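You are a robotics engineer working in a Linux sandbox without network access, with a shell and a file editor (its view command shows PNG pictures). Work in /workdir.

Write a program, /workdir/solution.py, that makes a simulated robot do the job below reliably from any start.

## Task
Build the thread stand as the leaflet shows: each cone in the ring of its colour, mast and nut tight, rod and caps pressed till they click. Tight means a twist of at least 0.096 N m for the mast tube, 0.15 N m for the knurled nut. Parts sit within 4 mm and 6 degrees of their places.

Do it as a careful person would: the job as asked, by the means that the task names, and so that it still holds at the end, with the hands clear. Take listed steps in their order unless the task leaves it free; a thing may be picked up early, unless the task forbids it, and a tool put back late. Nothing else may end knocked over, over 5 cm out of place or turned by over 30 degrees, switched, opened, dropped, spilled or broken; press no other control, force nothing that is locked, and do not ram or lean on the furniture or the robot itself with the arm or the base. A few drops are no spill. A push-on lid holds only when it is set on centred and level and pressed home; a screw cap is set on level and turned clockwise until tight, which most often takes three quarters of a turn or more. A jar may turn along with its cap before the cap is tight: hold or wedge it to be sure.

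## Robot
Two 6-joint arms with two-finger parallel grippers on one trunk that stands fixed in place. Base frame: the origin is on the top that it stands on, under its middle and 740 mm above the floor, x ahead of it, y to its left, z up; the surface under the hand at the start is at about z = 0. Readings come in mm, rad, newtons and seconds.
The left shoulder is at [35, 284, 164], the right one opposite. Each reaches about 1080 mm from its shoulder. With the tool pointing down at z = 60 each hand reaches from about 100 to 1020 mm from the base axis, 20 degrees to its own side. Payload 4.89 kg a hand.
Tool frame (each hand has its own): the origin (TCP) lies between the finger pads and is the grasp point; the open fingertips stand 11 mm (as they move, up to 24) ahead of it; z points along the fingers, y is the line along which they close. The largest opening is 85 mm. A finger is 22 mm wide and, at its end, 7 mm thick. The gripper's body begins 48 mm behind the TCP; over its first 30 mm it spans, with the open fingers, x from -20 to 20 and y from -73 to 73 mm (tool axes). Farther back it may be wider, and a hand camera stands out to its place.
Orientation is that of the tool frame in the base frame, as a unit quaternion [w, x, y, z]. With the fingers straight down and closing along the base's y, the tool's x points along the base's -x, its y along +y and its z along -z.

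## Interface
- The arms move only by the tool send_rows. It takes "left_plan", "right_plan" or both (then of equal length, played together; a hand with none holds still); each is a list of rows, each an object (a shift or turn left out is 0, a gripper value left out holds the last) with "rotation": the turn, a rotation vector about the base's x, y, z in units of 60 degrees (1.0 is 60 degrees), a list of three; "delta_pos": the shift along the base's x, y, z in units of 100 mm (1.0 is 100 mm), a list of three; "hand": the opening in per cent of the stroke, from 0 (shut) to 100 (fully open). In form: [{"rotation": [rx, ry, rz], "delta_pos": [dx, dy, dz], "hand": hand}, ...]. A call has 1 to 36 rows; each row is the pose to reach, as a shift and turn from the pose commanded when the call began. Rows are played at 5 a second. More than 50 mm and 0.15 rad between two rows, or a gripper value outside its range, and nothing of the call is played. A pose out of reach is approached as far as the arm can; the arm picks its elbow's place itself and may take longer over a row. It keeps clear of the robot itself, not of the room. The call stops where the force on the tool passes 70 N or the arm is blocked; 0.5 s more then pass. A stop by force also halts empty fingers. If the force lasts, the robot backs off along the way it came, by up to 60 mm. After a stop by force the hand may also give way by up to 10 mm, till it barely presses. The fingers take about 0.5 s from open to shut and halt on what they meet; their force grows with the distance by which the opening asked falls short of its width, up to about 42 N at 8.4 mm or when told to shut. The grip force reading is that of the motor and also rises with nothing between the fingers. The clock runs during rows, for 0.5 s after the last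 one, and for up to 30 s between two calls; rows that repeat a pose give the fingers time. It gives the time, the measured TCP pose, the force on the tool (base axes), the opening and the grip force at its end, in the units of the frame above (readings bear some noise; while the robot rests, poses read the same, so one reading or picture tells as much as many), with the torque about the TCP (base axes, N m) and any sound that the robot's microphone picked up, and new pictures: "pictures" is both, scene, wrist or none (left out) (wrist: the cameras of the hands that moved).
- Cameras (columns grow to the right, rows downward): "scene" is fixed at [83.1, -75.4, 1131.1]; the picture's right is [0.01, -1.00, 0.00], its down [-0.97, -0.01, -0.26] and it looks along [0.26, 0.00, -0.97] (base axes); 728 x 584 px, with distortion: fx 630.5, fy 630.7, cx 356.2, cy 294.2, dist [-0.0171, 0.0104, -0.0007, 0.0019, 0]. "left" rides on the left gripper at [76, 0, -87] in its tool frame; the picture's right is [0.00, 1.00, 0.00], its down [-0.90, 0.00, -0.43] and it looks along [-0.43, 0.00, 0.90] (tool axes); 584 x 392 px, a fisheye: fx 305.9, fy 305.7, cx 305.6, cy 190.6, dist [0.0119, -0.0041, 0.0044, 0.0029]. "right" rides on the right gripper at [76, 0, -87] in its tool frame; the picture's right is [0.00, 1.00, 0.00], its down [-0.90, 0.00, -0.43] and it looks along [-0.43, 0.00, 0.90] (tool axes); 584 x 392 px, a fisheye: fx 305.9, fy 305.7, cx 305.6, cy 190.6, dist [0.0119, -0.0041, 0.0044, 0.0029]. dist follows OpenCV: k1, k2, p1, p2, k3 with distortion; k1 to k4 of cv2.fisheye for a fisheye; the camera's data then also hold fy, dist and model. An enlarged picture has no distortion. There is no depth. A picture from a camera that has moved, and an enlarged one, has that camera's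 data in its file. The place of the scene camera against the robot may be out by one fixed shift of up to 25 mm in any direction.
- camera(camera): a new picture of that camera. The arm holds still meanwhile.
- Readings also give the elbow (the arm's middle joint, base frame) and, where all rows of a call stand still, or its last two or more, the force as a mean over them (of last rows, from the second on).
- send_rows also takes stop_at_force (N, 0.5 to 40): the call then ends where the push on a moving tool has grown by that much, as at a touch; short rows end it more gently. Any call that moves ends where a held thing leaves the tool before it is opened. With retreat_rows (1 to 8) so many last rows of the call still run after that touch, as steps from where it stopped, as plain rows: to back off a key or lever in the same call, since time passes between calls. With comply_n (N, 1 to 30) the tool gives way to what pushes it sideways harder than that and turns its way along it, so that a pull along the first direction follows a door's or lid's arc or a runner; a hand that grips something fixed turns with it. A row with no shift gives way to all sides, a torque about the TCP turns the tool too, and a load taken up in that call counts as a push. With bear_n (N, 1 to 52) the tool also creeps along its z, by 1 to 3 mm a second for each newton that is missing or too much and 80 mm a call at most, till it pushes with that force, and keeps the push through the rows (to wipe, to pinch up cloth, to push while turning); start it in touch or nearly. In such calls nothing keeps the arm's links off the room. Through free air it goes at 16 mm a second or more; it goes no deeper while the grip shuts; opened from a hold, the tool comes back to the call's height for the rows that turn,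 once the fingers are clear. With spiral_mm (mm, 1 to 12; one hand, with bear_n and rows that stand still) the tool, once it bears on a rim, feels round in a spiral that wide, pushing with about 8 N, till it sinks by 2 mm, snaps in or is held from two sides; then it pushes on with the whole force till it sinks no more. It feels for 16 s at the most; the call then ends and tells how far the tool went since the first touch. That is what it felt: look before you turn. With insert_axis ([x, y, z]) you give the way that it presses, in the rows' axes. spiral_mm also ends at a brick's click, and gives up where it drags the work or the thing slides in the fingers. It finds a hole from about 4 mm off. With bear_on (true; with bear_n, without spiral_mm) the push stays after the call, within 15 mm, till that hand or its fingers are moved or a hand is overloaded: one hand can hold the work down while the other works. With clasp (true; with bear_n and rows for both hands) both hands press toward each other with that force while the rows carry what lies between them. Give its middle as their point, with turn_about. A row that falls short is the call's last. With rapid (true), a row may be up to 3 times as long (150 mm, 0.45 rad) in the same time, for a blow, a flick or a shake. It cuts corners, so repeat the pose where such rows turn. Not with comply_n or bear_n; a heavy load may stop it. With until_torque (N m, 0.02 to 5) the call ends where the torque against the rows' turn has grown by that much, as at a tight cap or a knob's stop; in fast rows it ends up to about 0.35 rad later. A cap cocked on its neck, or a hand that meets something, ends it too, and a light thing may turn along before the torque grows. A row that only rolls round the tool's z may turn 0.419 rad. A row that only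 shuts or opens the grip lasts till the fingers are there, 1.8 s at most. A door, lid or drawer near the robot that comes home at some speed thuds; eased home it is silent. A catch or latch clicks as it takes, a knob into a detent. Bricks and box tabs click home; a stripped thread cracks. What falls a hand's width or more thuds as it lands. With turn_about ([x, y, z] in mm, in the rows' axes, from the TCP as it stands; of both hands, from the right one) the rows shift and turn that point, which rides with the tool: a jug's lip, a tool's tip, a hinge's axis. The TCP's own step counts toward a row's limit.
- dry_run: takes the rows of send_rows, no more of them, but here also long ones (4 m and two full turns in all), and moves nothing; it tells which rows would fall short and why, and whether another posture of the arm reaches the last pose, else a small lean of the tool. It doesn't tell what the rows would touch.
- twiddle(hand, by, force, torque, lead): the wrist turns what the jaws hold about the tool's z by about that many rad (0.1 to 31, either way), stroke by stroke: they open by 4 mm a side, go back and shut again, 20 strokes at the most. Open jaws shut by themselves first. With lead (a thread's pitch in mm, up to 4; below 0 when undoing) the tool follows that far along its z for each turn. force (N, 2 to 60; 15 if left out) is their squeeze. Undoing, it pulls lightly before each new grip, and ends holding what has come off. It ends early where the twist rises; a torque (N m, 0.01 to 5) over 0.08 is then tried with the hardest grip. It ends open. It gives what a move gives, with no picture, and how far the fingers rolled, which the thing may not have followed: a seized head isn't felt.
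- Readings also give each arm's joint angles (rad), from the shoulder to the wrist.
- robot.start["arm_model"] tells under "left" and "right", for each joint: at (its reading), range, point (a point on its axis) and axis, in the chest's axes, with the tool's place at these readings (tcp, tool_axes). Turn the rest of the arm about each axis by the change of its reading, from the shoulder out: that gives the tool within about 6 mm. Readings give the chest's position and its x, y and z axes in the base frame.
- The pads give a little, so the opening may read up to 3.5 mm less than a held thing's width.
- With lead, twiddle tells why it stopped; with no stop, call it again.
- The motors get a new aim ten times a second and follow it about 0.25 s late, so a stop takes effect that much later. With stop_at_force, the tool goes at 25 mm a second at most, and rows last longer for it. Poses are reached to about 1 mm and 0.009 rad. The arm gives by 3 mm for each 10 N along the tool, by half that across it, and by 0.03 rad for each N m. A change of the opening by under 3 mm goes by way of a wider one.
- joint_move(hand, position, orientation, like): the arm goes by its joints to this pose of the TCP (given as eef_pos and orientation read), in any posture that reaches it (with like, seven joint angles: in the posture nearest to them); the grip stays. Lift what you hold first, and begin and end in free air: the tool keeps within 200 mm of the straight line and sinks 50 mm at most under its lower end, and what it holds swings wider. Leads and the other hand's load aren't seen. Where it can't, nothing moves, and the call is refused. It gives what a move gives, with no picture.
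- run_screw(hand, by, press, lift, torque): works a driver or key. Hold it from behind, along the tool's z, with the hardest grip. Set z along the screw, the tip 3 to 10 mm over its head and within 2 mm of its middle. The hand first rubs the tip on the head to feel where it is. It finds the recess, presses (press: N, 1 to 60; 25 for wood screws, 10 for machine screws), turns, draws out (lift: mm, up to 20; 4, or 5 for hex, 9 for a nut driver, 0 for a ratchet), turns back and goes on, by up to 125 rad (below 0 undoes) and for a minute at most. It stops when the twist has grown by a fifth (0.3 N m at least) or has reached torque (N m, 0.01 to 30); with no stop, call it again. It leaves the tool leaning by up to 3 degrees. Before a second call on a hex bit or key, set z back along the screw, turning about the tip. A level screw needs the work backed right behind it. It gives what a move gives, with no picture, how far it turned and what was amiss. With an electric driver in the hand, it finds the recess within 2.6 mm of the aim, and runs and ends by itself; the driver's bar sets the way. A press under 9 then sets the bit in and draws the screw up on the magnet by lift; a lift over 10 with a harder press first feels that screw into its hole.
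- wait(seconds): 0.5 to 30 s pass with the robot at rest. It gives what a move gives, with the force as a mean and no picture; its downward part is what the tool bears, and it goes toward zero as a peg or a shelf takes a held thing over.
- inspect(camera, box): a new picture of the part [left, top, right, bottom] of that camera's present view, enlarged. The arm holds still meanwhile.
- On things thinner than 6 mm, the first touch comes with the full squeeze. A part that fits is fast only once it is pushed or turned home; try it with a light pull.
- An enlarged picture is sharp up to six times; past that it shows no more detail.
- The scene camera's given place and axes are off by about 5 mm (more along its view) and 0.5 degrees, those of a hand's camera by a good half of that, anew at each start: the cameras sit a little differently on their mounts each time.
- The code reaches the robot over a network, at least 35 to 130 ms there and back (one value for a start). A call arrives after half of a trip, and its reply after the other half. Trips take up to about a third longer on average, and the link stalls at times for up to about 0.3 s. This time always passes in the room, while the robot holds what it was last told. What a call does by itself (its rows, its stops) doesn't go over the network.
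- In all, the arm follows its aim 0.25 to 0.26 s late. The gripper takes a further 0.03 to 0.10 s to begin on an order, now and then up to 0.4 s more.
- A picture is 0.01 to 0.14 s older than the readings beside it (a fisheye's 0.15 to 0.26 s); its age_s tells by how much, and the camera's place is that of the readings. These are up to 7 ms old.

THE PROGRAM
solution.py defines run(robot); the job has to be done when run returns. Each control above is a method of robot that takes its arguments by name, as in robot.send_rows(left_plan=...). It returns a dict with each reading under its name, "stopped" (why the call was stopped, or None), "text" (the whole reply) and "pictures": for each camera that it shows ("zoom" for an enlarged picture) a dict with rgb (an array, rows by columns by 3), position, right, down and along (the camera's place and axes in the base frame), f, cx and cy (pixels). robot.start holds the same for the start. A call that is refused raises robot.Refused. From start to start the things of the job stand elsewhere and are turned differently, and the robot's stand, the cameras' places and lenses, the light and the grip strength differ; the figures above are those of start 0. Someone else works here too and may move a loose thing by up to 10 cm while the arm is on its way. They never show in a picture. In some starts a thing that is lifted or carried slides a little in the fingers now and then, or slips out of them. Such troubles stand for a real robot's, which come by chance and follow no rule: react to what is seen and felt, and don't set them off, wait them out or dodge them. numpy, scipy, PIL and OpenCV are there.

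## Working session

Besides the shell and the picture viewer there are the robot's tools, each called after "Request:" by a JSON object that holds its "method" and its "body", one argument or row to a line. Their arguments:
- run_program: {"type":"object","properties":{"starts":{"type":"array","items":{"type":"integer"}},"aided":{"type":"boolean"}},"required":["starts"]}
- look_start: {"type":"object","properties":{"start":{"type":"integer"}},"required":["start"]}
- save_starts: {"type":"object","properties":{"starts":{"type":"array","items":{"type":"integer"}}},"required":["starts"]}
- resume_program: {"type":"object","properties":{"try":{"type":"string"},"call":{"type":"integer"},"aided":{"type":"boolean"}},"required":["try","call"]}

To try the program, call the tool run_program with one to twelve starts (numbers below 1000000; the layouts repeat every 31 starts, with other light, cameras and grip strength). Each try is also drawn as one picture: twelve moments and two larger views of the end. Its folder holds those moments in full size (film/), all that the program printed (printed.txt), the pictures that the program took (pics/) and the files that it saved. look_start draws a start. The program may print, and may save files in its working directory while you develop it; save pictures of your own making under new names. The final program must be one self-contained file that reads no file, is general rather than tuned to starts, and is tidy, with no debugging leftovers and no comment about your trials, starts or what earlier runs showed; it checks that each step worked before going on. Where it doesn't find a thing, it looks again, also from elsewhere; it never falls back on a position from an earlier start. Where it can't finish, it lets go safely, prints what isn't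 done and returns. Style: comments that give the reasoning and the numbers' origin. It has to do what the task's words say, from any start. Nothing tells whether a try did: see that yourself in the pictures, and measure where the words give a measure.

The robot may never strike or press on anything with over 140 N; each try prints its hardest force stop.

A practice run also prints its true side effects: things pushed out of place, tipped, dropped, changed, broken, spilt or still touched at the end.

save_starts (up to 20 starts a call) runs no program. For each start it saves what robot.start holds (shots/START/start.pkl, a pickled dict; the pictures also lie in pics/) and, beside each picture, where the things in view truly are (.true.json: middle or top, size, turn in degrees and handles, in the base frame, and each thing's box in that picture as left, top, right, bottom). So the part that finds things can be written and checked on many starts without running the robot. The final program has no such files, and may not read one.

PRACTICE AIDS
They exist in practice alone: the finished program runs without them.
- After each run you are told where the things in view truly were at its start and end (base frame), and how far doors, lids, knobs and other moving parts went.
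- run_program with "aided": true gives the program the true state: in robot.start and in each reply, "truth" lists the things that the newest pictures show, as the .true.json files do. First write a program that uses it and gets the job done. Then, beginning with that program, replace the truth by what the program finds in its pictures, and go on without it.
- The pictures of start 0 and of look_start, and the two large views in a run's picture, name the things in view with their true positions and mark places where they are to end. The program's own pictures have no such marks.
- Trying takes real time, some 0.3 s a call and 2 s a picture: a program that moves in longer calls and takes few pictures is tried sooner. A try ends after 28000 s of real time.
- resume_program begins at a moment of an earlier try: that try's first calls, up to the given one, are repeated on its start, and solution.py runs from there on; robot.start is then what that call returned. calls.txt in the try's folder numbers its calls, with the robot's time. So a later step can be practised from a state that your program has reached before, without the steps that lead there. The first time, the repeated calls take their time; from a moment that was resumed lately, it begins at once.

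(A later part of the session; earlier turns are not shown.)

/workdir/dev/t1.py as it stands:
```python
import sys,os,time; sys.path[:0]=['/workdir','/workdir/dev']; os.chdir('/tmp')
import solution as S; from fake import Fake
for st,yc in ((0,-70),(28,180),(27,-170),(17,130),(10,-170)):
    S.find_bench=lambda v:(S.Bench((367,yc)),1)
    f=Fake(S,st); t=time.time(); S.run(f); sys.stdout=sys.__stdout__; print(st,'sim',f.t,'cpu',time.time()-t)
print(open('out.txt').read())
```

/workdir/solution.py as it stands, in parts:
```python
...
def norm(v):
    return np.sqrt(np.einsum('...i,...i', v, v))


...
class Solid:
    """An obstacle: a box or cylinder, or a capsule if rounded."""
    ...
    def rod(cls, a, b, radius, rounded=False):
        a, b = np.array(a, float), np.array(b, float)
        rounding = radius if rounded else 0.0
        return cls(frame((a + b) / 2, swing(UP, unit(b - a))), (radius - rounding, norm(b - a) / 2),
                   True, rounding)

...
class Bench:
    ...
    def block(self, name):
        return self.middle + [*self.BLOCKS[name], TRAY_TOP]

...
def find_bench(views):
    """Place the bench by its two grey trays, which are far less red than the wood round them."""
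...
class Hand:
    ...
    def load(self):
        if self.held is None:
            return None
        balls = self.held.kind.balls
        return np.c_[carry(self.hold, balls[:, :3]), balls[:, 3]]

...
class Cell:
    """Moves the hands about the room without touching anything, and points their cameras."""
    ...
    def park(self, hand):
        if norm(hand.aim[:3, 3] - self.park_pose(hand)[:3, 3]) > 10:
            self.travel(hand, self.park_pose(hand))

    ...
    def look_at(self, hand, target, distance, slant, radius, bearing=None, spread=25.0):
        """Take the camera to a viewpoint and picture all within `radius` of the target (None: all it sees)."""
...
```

View /workdir/v/a.png

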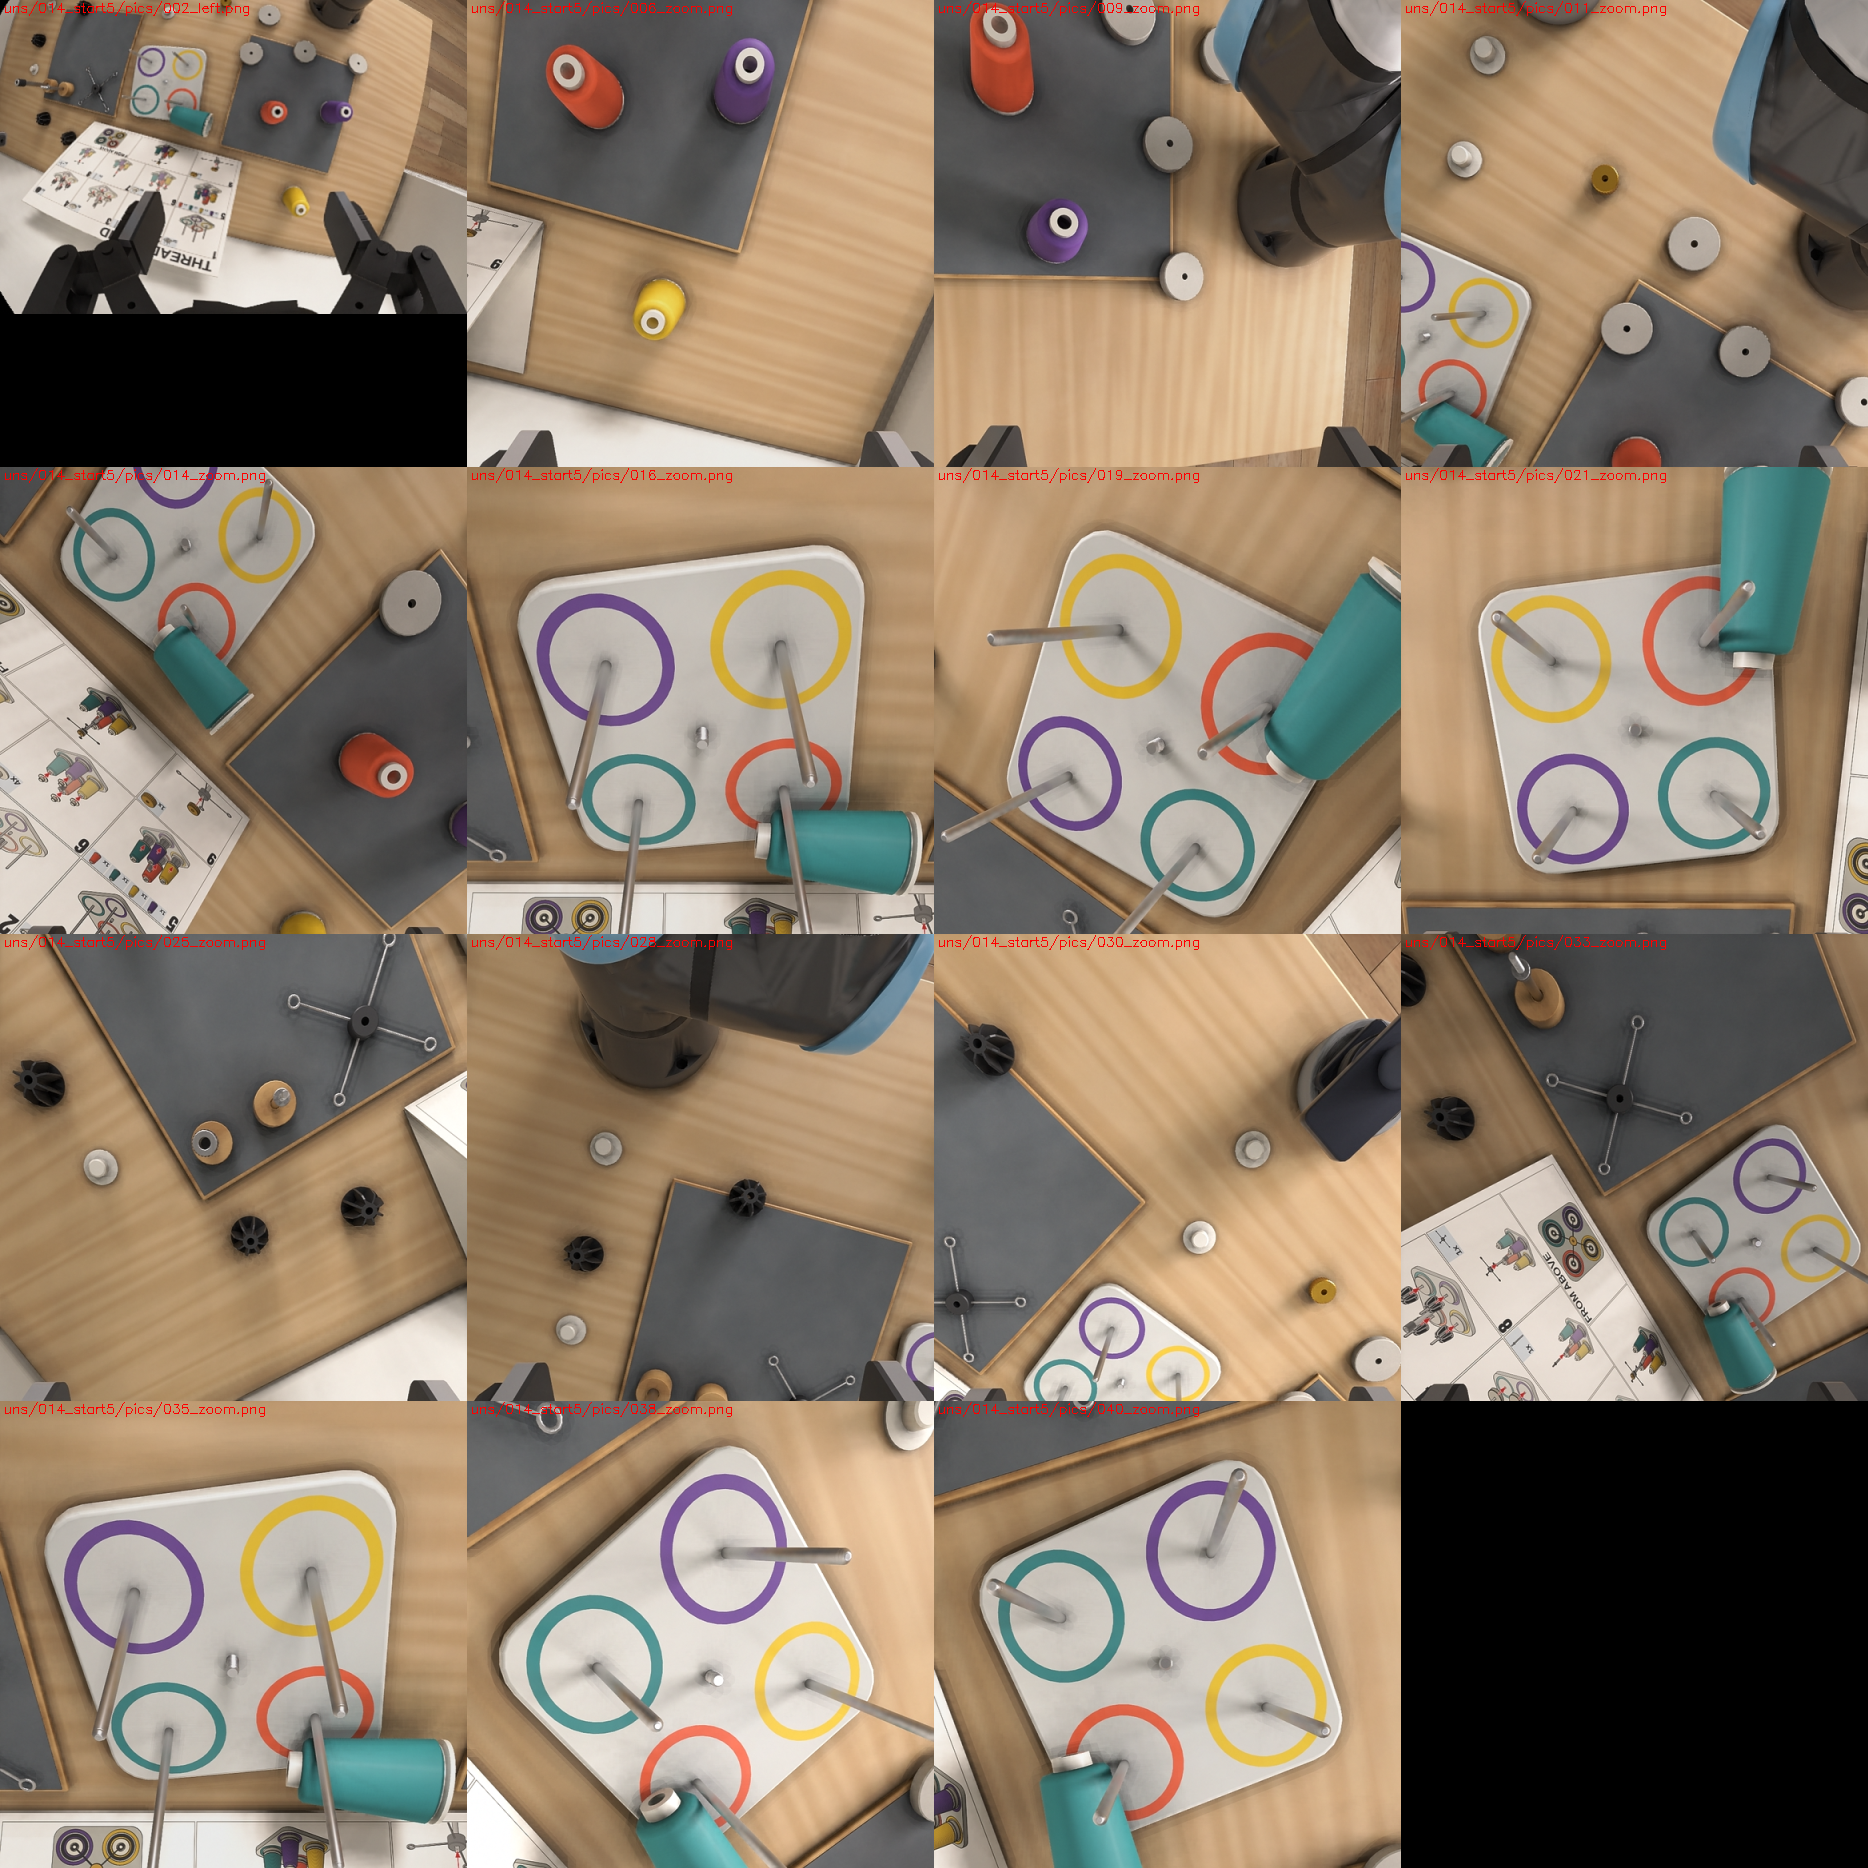

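```bash
cd /workdir; df -h . | tail -1; cat > dev/survey_run.py <<'E'
import sys,pickle,time
def run(robot):
    sys.stdout=open('out.txt','w',buffering=1); t0=time.time()
    truth=list(robot.start['truth'])
    class W:
        def __getattr__(s,k): return getattr(robot,k)
        def inspect(s,**k):
            r=robot.inspect(**k); s.last=r.get('truth') or []
            for t in s.last:
                if not any(t['name']==u['name'] and norm(np.subtract(t['centre'],u['centre']))<5 for u in truth): truth.append(t)
            return r
    w=W(); w.last=[]
    c=Cell(w); data=[]
    def keep(h,v,tag):
        d=dict(v.__dict__); d.pop('rgb'); data.append((h.name,tag,d,w.last))
    L,R=c.left,c.right
    v=c.look_at(L,(370,250,0),600,0.1,None,spread=200); keep(L,v,'wide')
    c.bench,s=find_bench([v]); print('bench',c.bench.middle,s)
    yc=c.bench.middle[1]
    B=np.array([t for t in robot.start['truth'] if 'base' in t['name']][0]['centre'][:2]+[16.])
    class Bs:
        def solids(s): return [Solid.rod(B,B+[0,0,130],75),Solid.rod(c.bench.block('mast'),c.bench.block('mast')+[0,0,150],15)]+[Solid.rod(t['centre'][:2]+[0],t['centre'][:2]+[t['foot_top_z'][1]],26) for t in truth if t['name']=='thread cone']
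    c.base=Bs()
    for h in (L,R):
        c.park(h.other)
        for x,y in ((530,410),(200,430),(190,130),(480,140)):
            keep(h,c.look_at(h,(x,yc+h.side*y,0),520,0.1,225,spread=150),'survey')
        for b,sl,d in ((0,0.55,370),(-2.1*h.side,0.4,370),(0,0,330)):
            keep(h,c.look_at(h,B,d,sl,125,bearing=b,spread=70),'cal')
        ts=[t for t in truth if 'base' not in t['name'] and (t['centre'][1]-yc)*h.side>0]
        if h is R: ts+=[{'name':n,'centre':list(c.bench.block(n)+[0,0,90])} for n in ('mast','rod')]
        for t in sorted(ts,key=lambda t:t['centre'][0]):
            try:
                big=t['name'] in ('mast','rod','thread cone','thread guide')
                keep(h,c.look_at(h,t['centre'],270,0,100),('top',t))
                keep(h,c.look_at(h,t['centre'],260,0.5,80 if big else 50),('slant',t))
            except Trouble as e: print(t,e)
    print('wall',time.time()-t0)
    pickle.dump((data,truth,c.bench.middle),open('data.pkl','wb'))
E
cat dev/p/p[0-6]*.py dev/survey_run.py > solution.py; python3 dev/t1.py; rm -rf runs/014*/data.pkl
```

```text
/dev/vda        252G  1.7G   80G   3% /
0 sim 141.00000000000006 cpu 4.34451699256897
28 sim 156.80000000000007 cpu 5.6990931034088135
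27 sim 144.8 cpu 4.228987216949463Traceback (most recent call last):
  File "/workdir/dev/t1.py", line 5, in <module>
    f=Fake(S,st); t=time.time(); S.run(f); sys.stdout=sys.__stdout__; print(st,'sim',f.t,'cpu',time.time()-t)
                                 ~~~~~^^^
  File "/workdir/solution.py", line 767, in run
    keep(h,c.look_at(h,(x,yc+h.side*y,0),520,0.1,225,spread=150),'survey')
           ~~~~~~~~~^^^^^^^^^^^^^^^^^^^^^^^^^^^^^^^^^^^^^^^^^^^^
  File "/workdir/solution.py", line 738, in look_at
    raise Trouble(f'the {hand.name} camera finds no viewpoint')
solution.Trouble: the left camera finds no viewpoint
```

Request:
{"method": "run_program", "body": {
  "starts": [31,4,7,8,9,10,11,13,15,18,24,27],
  "aided": true
}}

```text
start 31: the program ran to its end; ended at 147 s after 101 calls; force stops 0; side effects: none; picture: runs/015_start31/film.png
truly, at the start (base frame, mm): thread stand base middle [367.0, -70.0, 71.0], turned -90.0 degrees; felt pad middle [509.0, 397.0, 6.0], turned 0.0 degrees; cone holder middle [524.0, -491.0, 24.0], turned -10.0 degrees; thread cone middle [134.0, 179.0, 23.0], turned 58.0 degrees; felt pad middle [374.0, 84.0, 14.0], turned -16.0 degrees; cone holder middle [156.0, -302.0, 19.0], turned 66.0 degrees; thread cone middle [472.0, 142.0, 58.0], turned 77.0 degrees; felt pad middle [383.0, 423.0, 6.0], turned -98.0 degrees; cone holder middle [395.0, -410.0, 27.0], turned -31.0 degrees; thread cone middle [347.0, 234.0, 58.0], turned 60.0 degrees; felt pad middle [176.0, 349.0, 6.0], turned -121.0 degrees; cone holder middle [308.0, -303.0, 27.0], turned 83.0 degrees; thread cone middle [647.0, 213.0, 50.0], turned 88.0 degrees; thread guide middle [135.0, -163.0, 8.0], turned -74.0 degrees; spool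 cap middle [223.0, -51.0, 9.0], turned -23.0 degrees; spool cap middle [480.0, -572.0, 9.0], turned 60.0 degrees
truly, at the end (base frame, mm): thread stand base middle [367.0, -70.0, 71.0], turned -90.0 degrees; felt pad middle [509.0, 397.0, 6.0], turned 0.0 degrees; cone holder middle [524.0, -491.0, 24.0], turned -10.0 degrees; thread cone middle [134.0, 179.0, 23.0], turned 58.0 degrees; felt pad middle [374.0, 84.0, 14.0], turned -16.0 degrees; cone holder middle [156.0, -302.0, 19.0], turned 66.0 degrees; thread cone middle [472.0, 142.0, 58.0], turned 77.0 degrees; felt pad middle [383.0, 423.0, 6.0], turned -98.0 degrees; cone holder middle [395.0, -410.0, 27.0], turned -31.0 degrees; thread cone middle [347.0, 234.0, 58.0], turned 60.0 degrees; felt pad middle [176.0, 349.0, 6.0], turned -121.0 degrees; cone holder middle [308.0, -303.0, 27.0], turned 83.0 degrees; thread cone middle [647.0, 213.0, 50.0], turned 88.0 degrees; thread guide middle [135.0, -163.0, 8.0], turned -74.0 degrees; spool cap middle [223.0, -51.0, 9.0], turned -23.0 degrees; spool cap middle [480.0, -572.0, 9.0], turned 60.0 degrees

start 4: the program ran to its end; ended at 147 s after 100 calls; force stops 0; side effects: none; picture: runs/015_start4/film.png
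truly, at the start (base frame, mm): thread stand base middle [379.0, -157.0, 71.0], turned -10.0 degrees; felt pad middle [500.0, 336.0, 6.0], turned -50.0 degrees; cone holder middle [139.0, -525.0, 19.0], turned -160.0 degrees; thread cone middle [341.0, 105.0, 58.0], turned 58.0 degrees; felt pad middle [584.0, 201.0, 6.0], turned -80.0 degrees; cone holder middle [199.0, -137.0, 19.0], turned -6.0 degrees; thread cone middle [432.0, 147.0, 58.0], turned 108.0 degrees; felt pad middle [534.0, 104.0, 11.0], turned 36.0 degrees; cone holder middle [203.0, -223.0, 19.0], turned 123.0 degrees; thread cone middle [141.0, 272.0, 50.0], turned -13.0 degrees; felt pad middle [143.0, 159.0, 6.0], turned -83.0 degrees; cone holder middle [352.0, -408.0, 27.0], turned 84.0 degrees; thread cone middle [423.0, 27.0, 58.0], turned 9.0 degrees; thread guide middle [576.0, -484.0, 8.0], turned -81.0 degrees; spool cap middle [329.0, -651.0, 9.0], turned -175.0 degrees; spool cap middle [457.0, -617.0, 14.0], turned -69.0 degrees
truly, at the end (base frame, mm): thread stand base middle [379.0, -157.0, 71.0], turned -10.0 degrees; felt pad middle [500.0, 336.0, 6.0], turned -50.0 degrees; cone holder middle [139.0, -525.0, 19.0], turned -160.0 degrees; thread cone middle [341.0, 105.0, 58.0], turned 58.0 degrees; felt pad middle [584.0, 201.0, 6.0], turned -80.0 degrees; cone holder middle [199.0, -137.0, 19.0], turned -6.0 degrees; thread cone middle [432.0, 147.0, 58.0], turned 108.0 degrees; felt pad middle [534.0, 104.0, 11.0], turned 36.0 degrees; cone holder middle [203.0, -223.0, 19.0], turned 123.0 degrees; thread cone middle [183.0, 291.0, 50.0], turned -21.0 degrees; felt pad middle [143.0, 159.0, 6.0], turned -83.0 degrees; cone holder middle [352.0, -408.0, 27.0], turned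 84.0 degrees; thread cone middle [423.0, 27.0, 58.0], turned 9.0 degrees; thread guide middle [576.0, -484.0, 8.0], turned -81.0 degrees; spool cap middle [329.0, -651.0, 9.0], turned -175.0 degrees; spool cap middle [457.0, -617.0, 14.0], turned -69.0 degrees

start 7: the program ran to its end; ended at 156 s after 104 calls; force stops 0; side effects: none; picture: runs/015_start7/film.png
truly, at the start (base frame, mm): thread stand base middle [335.0, -14.0, 71.0], turned -92.0 degrees; felt pad middle [32.0, 284.0, 6.0], turned 12.0 degrees; cone holder middle [219.0, -170.0, 27.0], turned 100.0 degrees; thread cone middle [490.0, 276.0, 54.0], turned 135.0 degrees; felt pad middle [347.0, 236.0, 14.0], turned -11.0 degrees; cone holder middle [253.0, -292.0, 27.0], turned -163.0 degrees; thread cone middle [232.0, 458.0, 50.0], turned 57.0 degrees; felt pad middle [153.0, 271.0, 10.0], turned -85.0 degrees; thread cone middle [380.0, 338.0, 58.0], turned -151.0 degrees; felt pad middle [371.0, 133.0, 14.0], turned 101.0 degrees; cone holder middle [295.0, -193.0, 27.0], turned 88.0 degrees; thread cone middle [177.0, 28.0, 50.0], turned 26.0 degrees; thread guide middle [399.0, -248.0, 16.0], turned 78.0 degrees; spool cap middle [162.0, -265.0, 14.0], turned 71.0 degrees; spool cap middle [328.0, -537.0, 9.0], turned -161.0 degrees; spool cap middle [232.0, -403.0, 17.0], turned 71.0 degrees
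truly, at the end (base frame, mm): thread stand base middle [335.0, -14.0, 71.0], turned -92.0 degrees; felt pad middle [32.0, 284.0, 6.0], turned 12.0 degrees; cone holder middle [219.0, -170.0, 27.0], turned 100.0 degrees; thread cone middle [490.0, 276.0, 54.0], turned 135.0 degrees; felt pad middle [347.0, 236.0, 14.0], turned -11.0 degrees; cone holder middle [253.0, -292.0, 27.0], turned -163.0 degrees; thread cone middle [232.0, 458.0, 50.0], turned 57.0 degrees; felt pad middle [153.0, 271.0, 10.0], turned -85.0 degrees; cone holder middle [49.0, -297.0, 19.0], turned -129.0 degrees; thread cone middle [380.0, 338.0, 58.0], turned -151.0 degrees; felt pad middle [371.0, 133.0, 14.0], turned 101.0 degrees; cone holder middle [295.0, -193.0, 27.0], turned 88.0 degrees; thread cone middle [177.0, 28.0, 50.0], turned 26.0 degrees; thread guide middle [399.0, -248.0, 16.0], turned 78.0 degrees; spool cap middle [162.0, -265.0, 14.0], turned 71.0 degrees; spool cap middle [328.0, -537.0, 9.0], turned -161.0 degrees

start 8: the program ran to its end; ended at 147 s after 94 calls; force stops 0; side effects: stand cone yellow is still touched; picture: runs/015_start8/film.png
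truly, at the start (base frame, mm): thread stand base middle [336.0, 63.0, 71.0], turned -90.0 degrees; felt pad middle [424.0, 228.0, 14.0], turned 65.0 degrees; cone holder middle [335.0, -239.0, 27.0], turned 172.0 degrees; thread cone middle [458.0, 523.0, 23.0], turned 159.0 degrees; felt pad middle [343.0, 509.0, 6.0], turned 4.0 degrees; cone holder middle [592.0, -394.0, 19.0], turned -83.0 degrees; thread cone middle [537.0, 408.0, 54.0], turned -91.0 degrees; felt pad middle [199.0, 219.0, 10.0], turned -88.0 degrees; cone holder middle [319.0, -453.0, 19.0], turned 154.0 degrees; thread cone middle [169.0, 314.0, 50.0], turned -61.0 degrees; felt pad middle [221.0, 547.0, 6.0], turned -61.0 degrees; cone holder middle [269.0, -92.0, 19.0], turned 56.0 degrees; thread cone middle [332.0, 232.0, 58.0], turned 72.0 degrees; thread guide middle [447.0, -188.0, 16.0], turned 90.0 degrees; spool cap middle [617.0, -314.0, 9.0], turned -53.0 degrees; spool cap middle [253.0, -320.0, 17.0], turned 153.0 degrees
truly, at the end (base frame, mm): thread stand base middle [336.0, 63.0, 71.0], turned -90.0 degrees; felt pad middle [433.0, 228.0, 14.0], turned 63.0 degrees; cone holder middle [335.0, -239.0, 27.0], turned 172.0 degrees; thread cone middle [458.0, 523.0, 23.0], turned 159.0 degrees; felt pad middle [343.0, 509.0, 6.0], turned 4.0 degrees; cone holder middle [592.0, -394.0, 19.0], turned -83.0 degrees; thread cone middle [549.0, 406.0, 54.0], turned -92.0 degrees; felt pad middle [203.0, 222.0, 6.0], turned -81.0 degrees; cone holder middle [319.0, -453.0, 19.0], turned 154.0 degrees; thread cone middle [216.0, 404.0, 53.0], turned -56.0 degrees; felt pad middle [221.0, 547.0, 6.0], turned -61.0 degrees; cone holder middle [269.0, -92.0, 19.0], turned 56.0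 degrees; thread cone middle [341.0, 235.0, 58.0], turned 70.0 degrees; thread guide middle [447.0, -188.0, 16.0], turned 90.0 degrees; spool cap middle [617.0, -314.0, 9.0], turned -53.0 degrees; spool cap middle [253.0, -320.0, 17.0], turned 153.0 degrees

start 9: the program crashed; ended at 72 s after 45 calls; force stops 0; side effects: none; picture: runs/015_start9/film.png
truly, at the start (base frame, mm): thread stand base middle [284.0, -74.0, 71.0], turned 78.0 degrees; felt pad middle [265.0, 196.0, 14.0], turned 15.0 degrees; cone holder middle [368.0, -546.0, 19.0], turned 160.0 degrees; thread cone middle [259.0, 89.0, 58.0], turned -141.0 degrees; felt pad middle [576.0, 380.0, 6.0], turned -142.0 degrees; cone holder middle [195.0, -422.0, 19.0], turned 132.0 degrees; thread cone middle [615.0, 207.0, 50.0], turned -56.0 degrees; felt pad middle [428.0, 93.0, 14.0], turned 149.0 degrees; cone holder middle [581.0, -428.0, 19.0], turned -65.0 degrees; thread cone middle [140.0, 282.0, 50.0], turned 176.0 degrees; felt pad middle [320.0, 448.0, 6.0], turned 22.0 degrees; cone holder middle [395.0, -463.0, 27.0], turned -29.0 degrees; thread cone middle [462.0, 203.0, 58.0], turned -73.0 degrees; thread guide middle [119.0, -281.0, 8.0], turned -80.0 degrees; spool cap middle [139.0, -504.0, 9.0], turned -151.0 degrees; spool cap middle [412.0, -385.0, 17.0], turned 19.0 degrees
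truly, at the end (base frame, mm): thread stand base middle [284.0, -74.0, 71.0], turned 78.0 degrees; felt pad middle [265.0, 196.0, 14.0], turned 15.0 degrees; cone holder middle [368.0, -546.0, 19.0], turned 160.0 degrees; thread cone middle [259.0, 89.0, 58.0], turned -141.0 degrees; felt pad middle [576.0, 380.0, 6.0], turned -142.0 degrees; cone holder middle [195.0, -422.0, 19.0], turned 132.0 degrees; thread cone middle [615.0, 207.0, 50.0], turned -56.0 degrees; felt pad middle [428.0, 93.0, 14.0], turned 149.0 degrees; cone holder middle [581.0, -428.0, 19.0], turned -65.0 degrees; thread cone middle [140.0, 282.0, 50.0], turned 176.0 degrees; felt pad middle [320.0, 448.0, 6.0], turned 22.0 degrees; cone holder middle [395.0, -463.0, 27.0], turned -29.0 degrees; thread cone middle [462.0, 203.0, 58.0], turned -73.0 degrees; thread guide middle [119.0, -281.0, 8.0], turned -80.0 degrees; spool cap middle [139.0, -504.0, 9.0], turned -151.0 degrees; spool cap middle [412.0, -385.0, 17.0], turned 19.0 degrees
Traceback (most recent call last):
  File "solution.py", line 765, in run
    c.park(h.other)
    ~~~~~~^^^^^^^^^
  File "solution.py", line 683, in park
    self.travel(hand, self.park_pose(hand))
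    ~~~~~~~~~~~^^^^^^^^^^^^^^^^^^^^^^^^^^^^
  File "solution.py", line 667, in travel
    raise Trouble(f'no free way for the {hand.name} hand')
<run_path>.Trouble: no free way for the left hand

start 10: the program ran to its end; ended at 145 s after 100 calls; force stops 0; side effects: none; picture: runs/015_start10/film.png
truly, at the start (base frame, mm): thread stand base middle [427.0, -160.0, 71.0], turned -91.0 degrees; felt pad middle [278.0, 123.0, 14.0], turned -8.0 degrees; cone holder middle [350.0, -679.0, 19.0], turned 13.0 degrees; thread cone middle [380.0, 25.0, 58.0], turned -172.0 degrees; felt pad middle [265.0, -104.0, 6.0], turned 112.0 degrees; cone holder middle [147.0, -282.0, 19.0], turned -178.0 degrees; thread cone middle [325.0, 351.0, 50.0], turned -163.0 degrees; felt pad middle [381.0, 129.0, 14.0], turned -152.0 degrees; cone holder middle [540.0, -676.0, 19.0], turned 176.0 degrees; thread cone middle [273.0, 325.0, 23.0], turned 23.0 degrees; felt pad middle [563.0, 168.0, 6.0], turned -158.0 degrees; cone holder middle [289.0, -216.0, 19.0], turned -16.0 degrees; thread cone middle [121.0, 41.0, 23.0], turned 84.0 degrees; thread guide middle [384.0, -355.0, 16.0], turned -76.0 degrees; spool cap middle [182.0, -222.0, 9.0], turned -175.0 degrees; spool cap middle [416.0, -571.0, 17.0], turned -146.0 degrees
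truly, at the end (base frame, mm): thread stand base middle [411.0, -185.0, 71.0], turned -91.0 degrees; felt pad middle [278.0, 123.0, 14.0], turned -8.0 degrees; cone holder middle [350.0, -679.0, 19.0], turned 13.0 degrees; thread cone middle [380.0, 25.0, 58.0], turned -172.0 degrees; felt pad middle [265.0, -104.0, 6.0], turned 112.0 degrees; cone holder middle [147.0, -282.0, 19.0], turned -178.0 degrees; thread cone middle [325.0, 351.0, 50.0], turned -163.0 degrees; felt pad middle [381.0, 129.0, 14.0], turned -152.0 degrees; cone holder middle [540.0, -676.0, 19.0], turned 176.0 degrees; thread cone middle [273.0, 325.0, 23.0], turned 23.0 degrees; felt pad middle [563.0, 168.0, 6.0], turned -158.0 degrees; cone holder middle [289.0, -216.0, 19.0], turned -16.0 degrees; thread cone middle [121.0, 41.0, 23.0], turned 84.0 degrees; thread guide middle [384.0, -355.0, 16.0], turned -76.0 degrees; spool cap middle [182.0, -222.0, 9.0], turned -175.0 degrees; spool cap middle [416.0, -571.0, 17.0], turned -146.0 degrees

start 11: the program ran to its end; ended at 144 s after 100 calls; force stops 0; side effects: none; picture: runs/015_start11/film.png
truly, at the start (base frame, mm): thread stand base middle [327.0, 121.0, 71.0], turned -175.0 degrees; felt pad middle [313.0, 445.0, 14.0], turned -145.0 degrees; cone holder middle [414.0, -220.0, 27.0], turned 24.0 degrees; thread cone middle [515.0, 575.0, 54.0], turned -33.0 degrees; felt pad middle [373.0, 291.0, 14.0], turned 126.0 degrees; cone holder middle [576.0, -306.0, 19.0], turned -96.0 degrees; thread cone middle [247.0, 279.0, 58.0], turned 97.0 degrees; felt pad middle [296.0, 542.0, 14.0], turned -172.0 degrees; cone holder middle [355.0, -376.0, 19.0], turned 49.0 degrees; thread cone middle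 [500.0, 410.0, 58.0], turned -121.0 degrees; felt pad middle [95.0, 199.0, 6.0], turned 150.0 degrees; cone holder middle [335.0, -129.0, 27.0], turned 5.0 degrees; thread cone middle [465.0, 322.0, 58.0], turned 90.0 degrees; thread guide middle [447.0, -88.0, 16.0], turned 90.0 degrees; spool cap middle [268.0, -148.0, 17.0], turned 116.0 degrees; spool cap middle [179.0, 98.0, 9.0], turned 178.0 degrees
truly, at the end (base frame, mm): thread stand base middle [327.0, 121.0, 71.0], turned -175.0 degrees; felt pad middle [313.0, 445.0, 14.0], turned -145.0 degrees; cone holder middle [414.0, -220.0, 27.0], turned 24.0 degrees; thread cone middle [515.0, 575.0, 54.0], turned -33.0 degrees; felt pad middle [373.0, 291.0, 14.0], turned 126.0 degrees; cone holder middle [576.0, -306.0, 19.0], turned -96.0 degrees; thread cone middle [247.0, 279.0, 58.0], turned 97.0 degrees; felt pad middle [296.0, 542.0, 14.0], turned -172.0 degrees; cone holder middle [355.0, -376.0, 19.0], turned 49.0 degrees; thread cone middle [500.0, 410.0, 58.0], turned -121.0 degrees; felt pad middle [95.0, 199.0, 6.0], turned 150.0 degrees; cone holder middle [335.0, -129.0, 27.0], turned 5.0 degrees; thread cone middle [465.0, 322.0, 58.0], turned 90.0 degrees; thread guide middle [447.0, -88.0, 16.0], turned 90.0 degrees; spool cap middle [268.0, -148.0, 17.0], turned 116.0 degrees; spool cap middle [179.0, 98.0, 9.0], turned 178.0 degrees

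start 13: the program ran to its end; ended at 151 s after 100 calls; force stops 0; side effects: none; picture: runs/015_start13/film.png
truly, at the start (base frame, mm): thread stand base middle [401.0, 42.0, 71.0], turned -84.0 degrees; felt pad middle [373.0, 338.0, 14.0], turned -167.0 degrees; cone holder middle [345.0, -343.0, 27.0], turned 141.0 degrees; thread cone middle [494.0, 517.0, 50.0], turned -122.0 degrees; felt pad middle [601.0, 343.0, 6.0], turned -45.0 degrees; cone holder middle [300.0, -232.0, 27.0], turned -8.0 degrees; thread cone middle [484.0, 199.0, 58.0], turned 146.0 degrees; felt pad middle [187.0, 253.0, 6.0], turned -97.0 degrees; cone holder middle [174.0, -178.0, 19.0], turned -146.0 degrees; thread cone middle [283.0, 484.0, 55.0], turned 92.0 degrees; felt pad middle [192.0, 469.0, 6.0], turned 43.0 degrees; cone holder middle [276.0, -352.0, 27.0], turned -11.0 degrees; thread cone middle [112.0, 108.0, 50.0], turned 24.0 degrees; thread guide middle [447.0, -188.0, 16.0], turned 90.0 degrees; spool cap middle [165.0, -26.0, 9.0], turned -123.0 degrees; spool cap middle [369.0, -417.0, 14.0], turned -81.0 degrees
truly, at the end (base frame, mm): thread stand base middle [401.0, 42.0, 71.0], turned -84.0 degrees; felt pad middle [373.0, 338.0, 14.0], turned -167.0 degrees; cone holder middle [345.0, -343.0, 27.0], turned 141.0 degrees; thread cone middle [494.0, 517.0, 50.0], turned -122.0 degrees; felt pad middle [601.0, 343.0, 6.0], turned -45.0 degrees; cone holder middle [300.0, -232.0, 27.0], turned -8.0 degrees; thread cone middle [484.0, 199.0, 58.0], turned 146.0 degrees; felt pad middle [187.0, 253.0, 6.0], turned -97.0 degrees; cone holder middle [174.0, -178.0, 19.0], turned -146.0 degrees; thread cone middle [283.0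, 484.0, 55.0], turned 92.0 degrees; felt pad middle [192.0, 469.0, 6.0], turned 43.0 degrees; cone holder middle [276.0, -352.0, 27.0], turned -11.0 degrees; thread cone middle [112.0, 108.0, 50.0], turned 24.0 degrees; thread guide middle [447.0, -188.0, 16.0], turned 90.0 degrees; spool cap middle [165.0, -26.0, 9.0], turned -123.0 degrees; spool cap middle [369.0, -417.0, 14.0], turned -81.0 degrees

start 15: the program ran to its end; ended at 150 s after 100 calls; force stops 0; side effects: none; picture: runs/015_start15/film.png
truly, at the start (base frame, mm): thread stand base middle [341.0, 121.0, 71.0], turned -91.0 degrees; felt pad middle [435.0, 273.0, 14.0], turned -77.0 degrees; cone holder middle [220.0, -342.0, 19.0], turned -130.0 degrees; thread cone middle [667.0, 414.0, 50.0], turned 141.0 degrees; felt pad middle [476.0, 642.0, 6.0], turned 121.0 degrees; cone holder middle [528.0, -340.0, 19.0], turned 9.0 degrees; thread cone middle [274.0, 633.0, 50.0], turned -131.0 degrees; felt pad middle [95.0, 202.0, 6.0], turned 42.0 degrees; cone holder middle [565.0, -150.0, 19.0], turned 19.0 degrees; thread cone middle [199.0, 430.0, 54.0], turned -68.0 degrees; felt pad middle [193.0, 226.0, 6.0], turned 87.0 degrees; cone holder middle [614.0, -272.0, 19.0], turned 175.0 degrees; thread cone middle [480.0, 379.0, 58.0], turned 26.0 degrees; thread guide middle [447.0, -88.0, 16.0], turned 90.0 degrees; spool cap middle [281.0, -5.0, 15.0], turned -176.0 degrees; spool cap middle [123.0, -265.0, 9.0], turned 61.0 degrees
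truly, at the end (base frame, mm): thread stand base middle [341.0, 121.0, 71.0], turned -91.0 degrees; felt pad middle [435.0, 273.0, 14.0], turned -77.0 degrees; cone holder middle [220.0, -342.0, 19.0], turned -130.0 degrees; thread cone middle [667.0, 414.0, 50.0], turned 141.0 degrees; felt pad middle [476.0, 642.0, 6.0], turned 121.0 degrees; cone holder middle [528.0, -340.0, 19.0], turned 9.0 degrees; thread cone middle [274.0, 633.0, 50.0], turned -131.0 degrees; felt pad middle [95.0, 202.0, 6.0], turned 42.0 degrees; cone holder middle [565.0, -150.0, 19.0], turned 19.0 degrees; thread cone middle [199.0, 430.0, 54.0], turned -68.0 degrees; felt pad middle [193.0, 226.0, 6.0], turned 87.0 degrees; cone holder middle [614.0, -272.0, 19.0], turned 175.0 degrees; thread cone middle [480.0, 379.0, 58.0], turned 26.0 degrees; thread guide middle [447.0, -88.0, 16.0], turned 90.0 degrees; spool cap middle [281.0, -5.0, 15.0], turned -176.0 degrees; spool cap middle [123.0, -265.0, 9.0], turned 61.0 degrees

start 18: the program ran to its end; ended at 143 s after 96 calls; force stops 0; side effects: stand cone yellow is still touched; picture: runs/015_start18/film.png
truly, at the start (base frame, mm): thread stand base middle [376.0, 46.0, 71.0], turned -95.0 degrees; felt pad middle [443.0, 524.0, 6.0], turned -19.0 degrees; cone holder middle [156.0, -243.0, 19.0], turned 84.0 degrees; thread cone middle [574.0, 395.0, 23.0], turned 82.0 degrees; felt pad middle [313.0, 234.0, 14.0], turned 157.0 degrees; cone holder middle [134.0, -41.0, 19.0], turned 145.0 degrees; thread cone middle [421.0, 248.0, 58.0], turned 171.0 degrees; felt pad middle [369.0, 378.0, 14.0], turned 53.0 degrees; cone holder middle [213.0, -328.0, 25.0], turned -59.0 degrees; thread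 cone middle [168.0, 322.0, 50.0], turned -170.0 degrees; felt pad middle [272.0, 526.0, 6.0], turned 121.0 degrees; cone holder middle [346.0, -332.0, 27.0], turned 136.0 degrees; thread cone middle [213.0, 94.0, 50.0], turned -21.0 degrees; thread guide middle [426.0, -171.0, 16.0], turned -102.0 degrees; spool cap middle [312.0, -118.0, 17.0], turned -59.0 degrees; spool cap middle [263.0, -190.0, 17.0], turned -82.0 degrees
truly, at the end (base frame, mm): thread stand base middle [376.0, 46.0, 71.0], turned -95.0 degrees; felt pad middle [443.0, 524.0, 6.0], turned -19.0 degrees; cone holder middle [156.0, -243.0, 19.0], turned 84.0 degrees; thread cone middle [574.0, 395.0, 23.0], turned 82.0 degrees; felt pad middle [318.0, 237.0, 14.0], turned 156.0 degrees; cone holder middle [134.0, -41.0, 19.0], turned 145.0 degrees; thread cone middle [426.0, 248.0, 58.0], turned 170.0 degrees; felt pad middle [377.0, 379.0, 14.0], turned 52.0 degrees; cone holder middle [213.0, -328.0, 25.0], turned -59.0 degrees; thread cone middle [205.0, 410.0, 51.0], turned -165.0 degrees; felt pad middle [272.0, 526.0, 6.0], turned 121.0 degrees; cone holder middle [346.0, -332.0, 27.0], turned 136.0 degrees; thread cone middle [213.0, 94.0, 50.0], turned -21.0 degrees; thread guide middle [426.0, -171.0, 16.0], turned -102.0 degrees; spool cap middle [312.0, -118.0, 17.0], turned -59.0 degrees; spool cap middle [263.0, -190.0, 17.0], turned -82.0 degrees

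start 24: the program ran to its end; ended at 156 s after 105 calls; force stops 0; side effects: none; picture: runs/015_start24/film.png
truly, at the start (base frame, mm): thread stand base middle [347.0, -63.0, 71.0], turned -89.0 degrees; cone holder middle [395.0, -275.0, 27.0], turned 20.0 degrees; thread cone middle [485.0, 226.0, 58.0], turned -134.0 degrees; felt pad middle [178.0, -6.0, 6.0], turned 107.0 degrees; cone holder middle [191.0, -88.0, 19.0], turned 107.0 degrees; thread cone middle [598.0, 286.0, 50.0], turned 59.0 degrees; felt pad middle [181.0, 125.0, 6.0], turned 101.0 degrees; cone holder middle [299.0, -401.0, 27.0], turned 138.0 degrees; thread cone middle [339.0, 434.0, 50.0], turned -5.0 degrees; felt pad middle [456.0, 383.0, 11.0], turned -18.0 degrees; cone holder middle [86.0, -535.0, 19.0], turned -118.0 degrees; thread cone middle [424.0, 108.0, 58.0], turned -60.0 degrees; thread guide middle [234.0, -253.0, 16.0], turned 36.0 degrees; spool cap middle [419.0, -391.0, 17.0], turned -80.0 degrees; spool cap middle [380.0, -599.0, 9.0], turned -133.0 degrees; spool cap middle [524.0, -469.0, 14.0], turned -8.0 degrees
truly, at the end (base frame, mm): thread stand base middle [347.0, -63.0, 71.0], turned -89.0 degrees; felt pad middle [80.0, 136.0, 6.0], turned 1.0 degrees; cone holder middle [395.0, -275.0, 27.0], turned 20.0 degrees; thread cone middle [485.0, 226.0, 58.0], turned -134.0 degrees; felt pad middle [178.0, -6.0, 6.0], turned 107.0 degrees; cone holder middle [191.0, -88.0, 19.0], turned 107.0 degrees; thread cone middle [598.0, 286.0, 50.0], turned 59.0 degrees; felt pad middle [181.0, 125.0, 6.0], turned 101.0 degrees; cone holder middle [299.0, -401.0, 27.0], turned 138.0 degrees; thread cone middle [339.0, 434.0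, 50.0], turned -5.0 degrees; felt pad middle [456.0, 383.0, 11.0], turned -18.0 degrees; cone holder middle [86.0, -535.0, 19.0], turned -118.0 degrees; thread cone middle [424.0, 108.0, 58.0], turned -60.0 degrees; thread guide middle [234.0, -253.0, 16.0], turned 36.0 degrees; spool cap middle [419.0, -391.0, 17.0], turned -80.0 degrees; spool cap middle [380.0, -599.0, 9.0], turned -133.0 degrees

start 27: the program ran to its end; ended at 151 s after 101 calls; force stops 0; side effects: none; picture: runs/015_start27/film.png
truly, at the start (base frame, mm): thread stand base middle [333.0, -177.0, 71.0], turned 171.0 degrees; felt pad middle [140.0, 178.0, 6.0], turned 87.0 degrees; cone holder middle [229.0, -20.0, 27.0], turned 18.0 degrees; thread cone middle [669.0, 122.0, 50.0], turned -175.0 degrees; felt pad middle [160.0, -187.0, 6.0], turned 155.0 degrees; cone holder middle [138.0, -530.0, 19.0], turned 106.0 degrees; thread cone middle [454.0, 27.0, 58.0], turned -7.0 degrees; felt pad middle [229.0, 327.0, 6.0], turned -176.0 degrees; cone holder middle [659.0, -501.0, 19.0], turned 81.0 degrees; thread cone middle [334.0, 331.0, 23.0], turned 178.0 degrees; felt pad middle [285.0, 112.0, 14.0], turned 110.0 degrees; cone holder middle [562.0, -464.0, 19.0], turned -121.0 degrees; thread cone middle [190.0, 92.0, 54.0], turned 133.0 degrees; thread guide middle [447.0, -388.0, 16.0], turned 90.0 degrees; spool cap middle [488.0, -167.0, 9.0], turned 158.0 degrees; spool cap middle [177.0, -392.0, 9.0], turned 155.0 degrees
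truly, at the end (base frame, mm): thread stand base middle [333.0, -177.0, 71.0], turned 171.0 degrees; felt pad middle [140.0, 178.0, 6.0], turned 87.0 degrees; cone holder middle [229.0, -20.0, 27.0], turned 18.0 degrees; thread cone middle [669.0, 122.0, 50.0], turned -175.0 degrees; felt pad middle [160.0, -187.0, 6.0], turned 155.0 degrees; cone holder middle [138.0, -530.0, 19.0], turned 106.0 degrees; thread cone middle [454.0, 27.0, 58.0], turned -7.0 degrees; felt pad middle [229.0, 327.0, 6.0], turned -176.0 degrees; cone holder middle [659.0, -501.0, 19.0], turned 81.0 degrees; thread cone middle [334.0, 331.0, 23.0], turned 178.0 degrees; felt pad middle [285.0, 112.0, 14.0], turned 110.0 degrees; cone holder middle [562.0, -464.0, 19.0], turned -121.0 degrees; thread cone middle [190.0, 92.0, 54.0], turned 133.0 degrees; thread guide middle [447.0, -388.0, 16.0], turned 90.0 degrees; spool cap middle [488.0, -167.0, 9.0], turned 158.0 degrees; spool cap middle [177.0, -392.0, 9.0], turned 155.0 degrees
```

```bash
cd /workdir/runs; for d in 015*; do echo $d $(cat $d/out.txt); done; du -sh .
```

```text
015_start10 bench [ 363. -177. 0.] 0.55676687 wall 259.79777812957764
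015_start11 bench [366. 126. 0.] 0.8043307 wall 258.6847038269043
015_start13 bench [366. 27. 0.] 0.8891656 wall 252.62577438354492
015_start15 bench [366. 126. 0.] 0.6966319 wall 268.06080508232117
015_start18 bench [363. 36. 0.] 0.85446197 {'name': 'felt pad', 'centre': [272.0, 526.0, 6.0], 'size': [56.0, 53.0, 12.0], 'yaw': 121.0, 'tilt': 0, 'foot_top_z': [0.0, 12.0]} the left camera finds no viewpoint wall 294.9272394180298
015_start24 bench [363. -72. 0.] 0.86509436 wall 285.58159947395325
015_start27 bench [ 366. -168. 0.] 0.8273612 wall 264.36764645576477
015_start31 bench [372. -72. 0.] 0.89182377 wall 268.0503032207489
015_start4 bench [ 369. -174. 0.] 0.82197237 wall 277.01794481277466
015_start7 bench [315. -30. 0.] 0.86901885 wall 292.02139353752136
015_start8 bench [363. 39. 0.] 0.8612676 {'name': 'felt pad', 'centre': [221.0, 547.0, 6.0], 'size': [56.0, 53.0, 12.0], 'yaw': -61.0, 'tilt': 0, 'foot_top_z': [0.0, 12.0]} the left camera finds no viewpoint {'name': 'felt pad', 'centre': [343.0, 509.0, 6.0], 'size': [56.0, 53.0, 12.0], 'yaw': 4.0, 'tilt': 0, 'foot_top_z': [0.0, 12.0]} the left camera finds no viewpoint wall 309.0934627056122
015_start9 bench [369. -72. 0.] 0.8276095 {'name': 'felt pad', 'centre': [320.0, 448.0, 6.0], 'size': [56.0, 53.0, 12.0], 'yaw': 22.0, 'tilt': 0, 'foot_top_z': [0.0, 12.0]} the left camera finds no viewpoint
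411M	.
```

```bash
cd /workdir
ls runs/015_start18/film; tail -5 runs/015_start18/calls.txt; python3 - <<'E'
import sys; sys.path[:0]=['/workdir','/workdir/dev']
import solution as S, numpy as np, pickle
np.set_printoptions(precision=2,suppress=True,linewidth=150)
for st in (18,8,4,15,7):
    d,t,b=pickle.load(open(f'runs/015_start{st}/data.pkl','rb'))
    o=[]
    for h,tag,v,_ in d:
        B=v['balls']; n=len(B)//2; B=B[:n] if h=='left' else B[n:]
        e=B[3,:2]-B[0,:2]; o.append(int(np.degrees(np.arctan2(e[1],e[0]))))
    print(st,o)
E
```

```text
00_0s.png
01_11s.png
02_22s.png
03_34s.png
04_46s.png
05_58s.png
06_80s.png
07_92s.png
08_105s.png
09_119s.png
10_135s.png
11_143s.png
92 137.8 s inspect
93 140.3 s send_rows
94 140.4 s inspect
95 143.0 s send_rows
96 143.1 s inspect
18 [-99, -86, -85, -133, -122, -139, -107, -132, -106, -134, -126, -138, -97, -106, -84, -95, -101, -92, -82, -84, -86, -87, -32, -32, -32, -32, -32, -32, -32, -32, -32, -32, -32, -32, -32, -32, -32, -32, -32, -32, -32, -32, -32, -32, -32, -32, -32]
8 [-95, -85, -83, -133, -121, -143, -106, -134, -108, -132, -128, -117, -105, -99, -82, -113, -83, -82, -85, -82, -88, -32, -32, -32, -32, -32, -32, -32, -32, -32, -32, -32, -32, -32, -32, -32, -32, -32, -32, -32, -32, -32, -32, -32, -32, -32]
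4 [-94, -95, -95, -132, -121, -149, -124, -142, -121, -150, -146, -120, -149, -156, -119, -119, -119, -126, -105, -110, -94, -96, -114, -107, -104, -94, -67, -67, -67, -67, -67, -67, -67, -67, -67, -67, -67, -67, -67, -67, -67, -67, -67, -67, -67, -67, -67, -67, -67]
15 [-94, -62, -43, -107, -97, -135, -100, -129, -144, -155, -85, -126, -47, -88, -44, -44, -88, -92, -53, -45, -73, -77, -67, -80, -33, -33, -33, -33, -33, -33, -33, -33, -33, -33, -33, -33, -33, -33, -33, -33, -33, -33, -33, -33, -33, -33, -33, -33, -33]
7 [-94, -79, -84, -136, -114, -149, -115, -140, -138, 165, -86, -134, -127, -158, -21, -61, -80, -115, -99, -126, -58, -96, -78, -101, -32, -32, -32, -32, -32, -32, -32, -32, -32, -32, -32, -32, -32, -32, -32, -32, -32, -32, -32, -32, -32, -32, -32, -32, -32, -32, -32]
```

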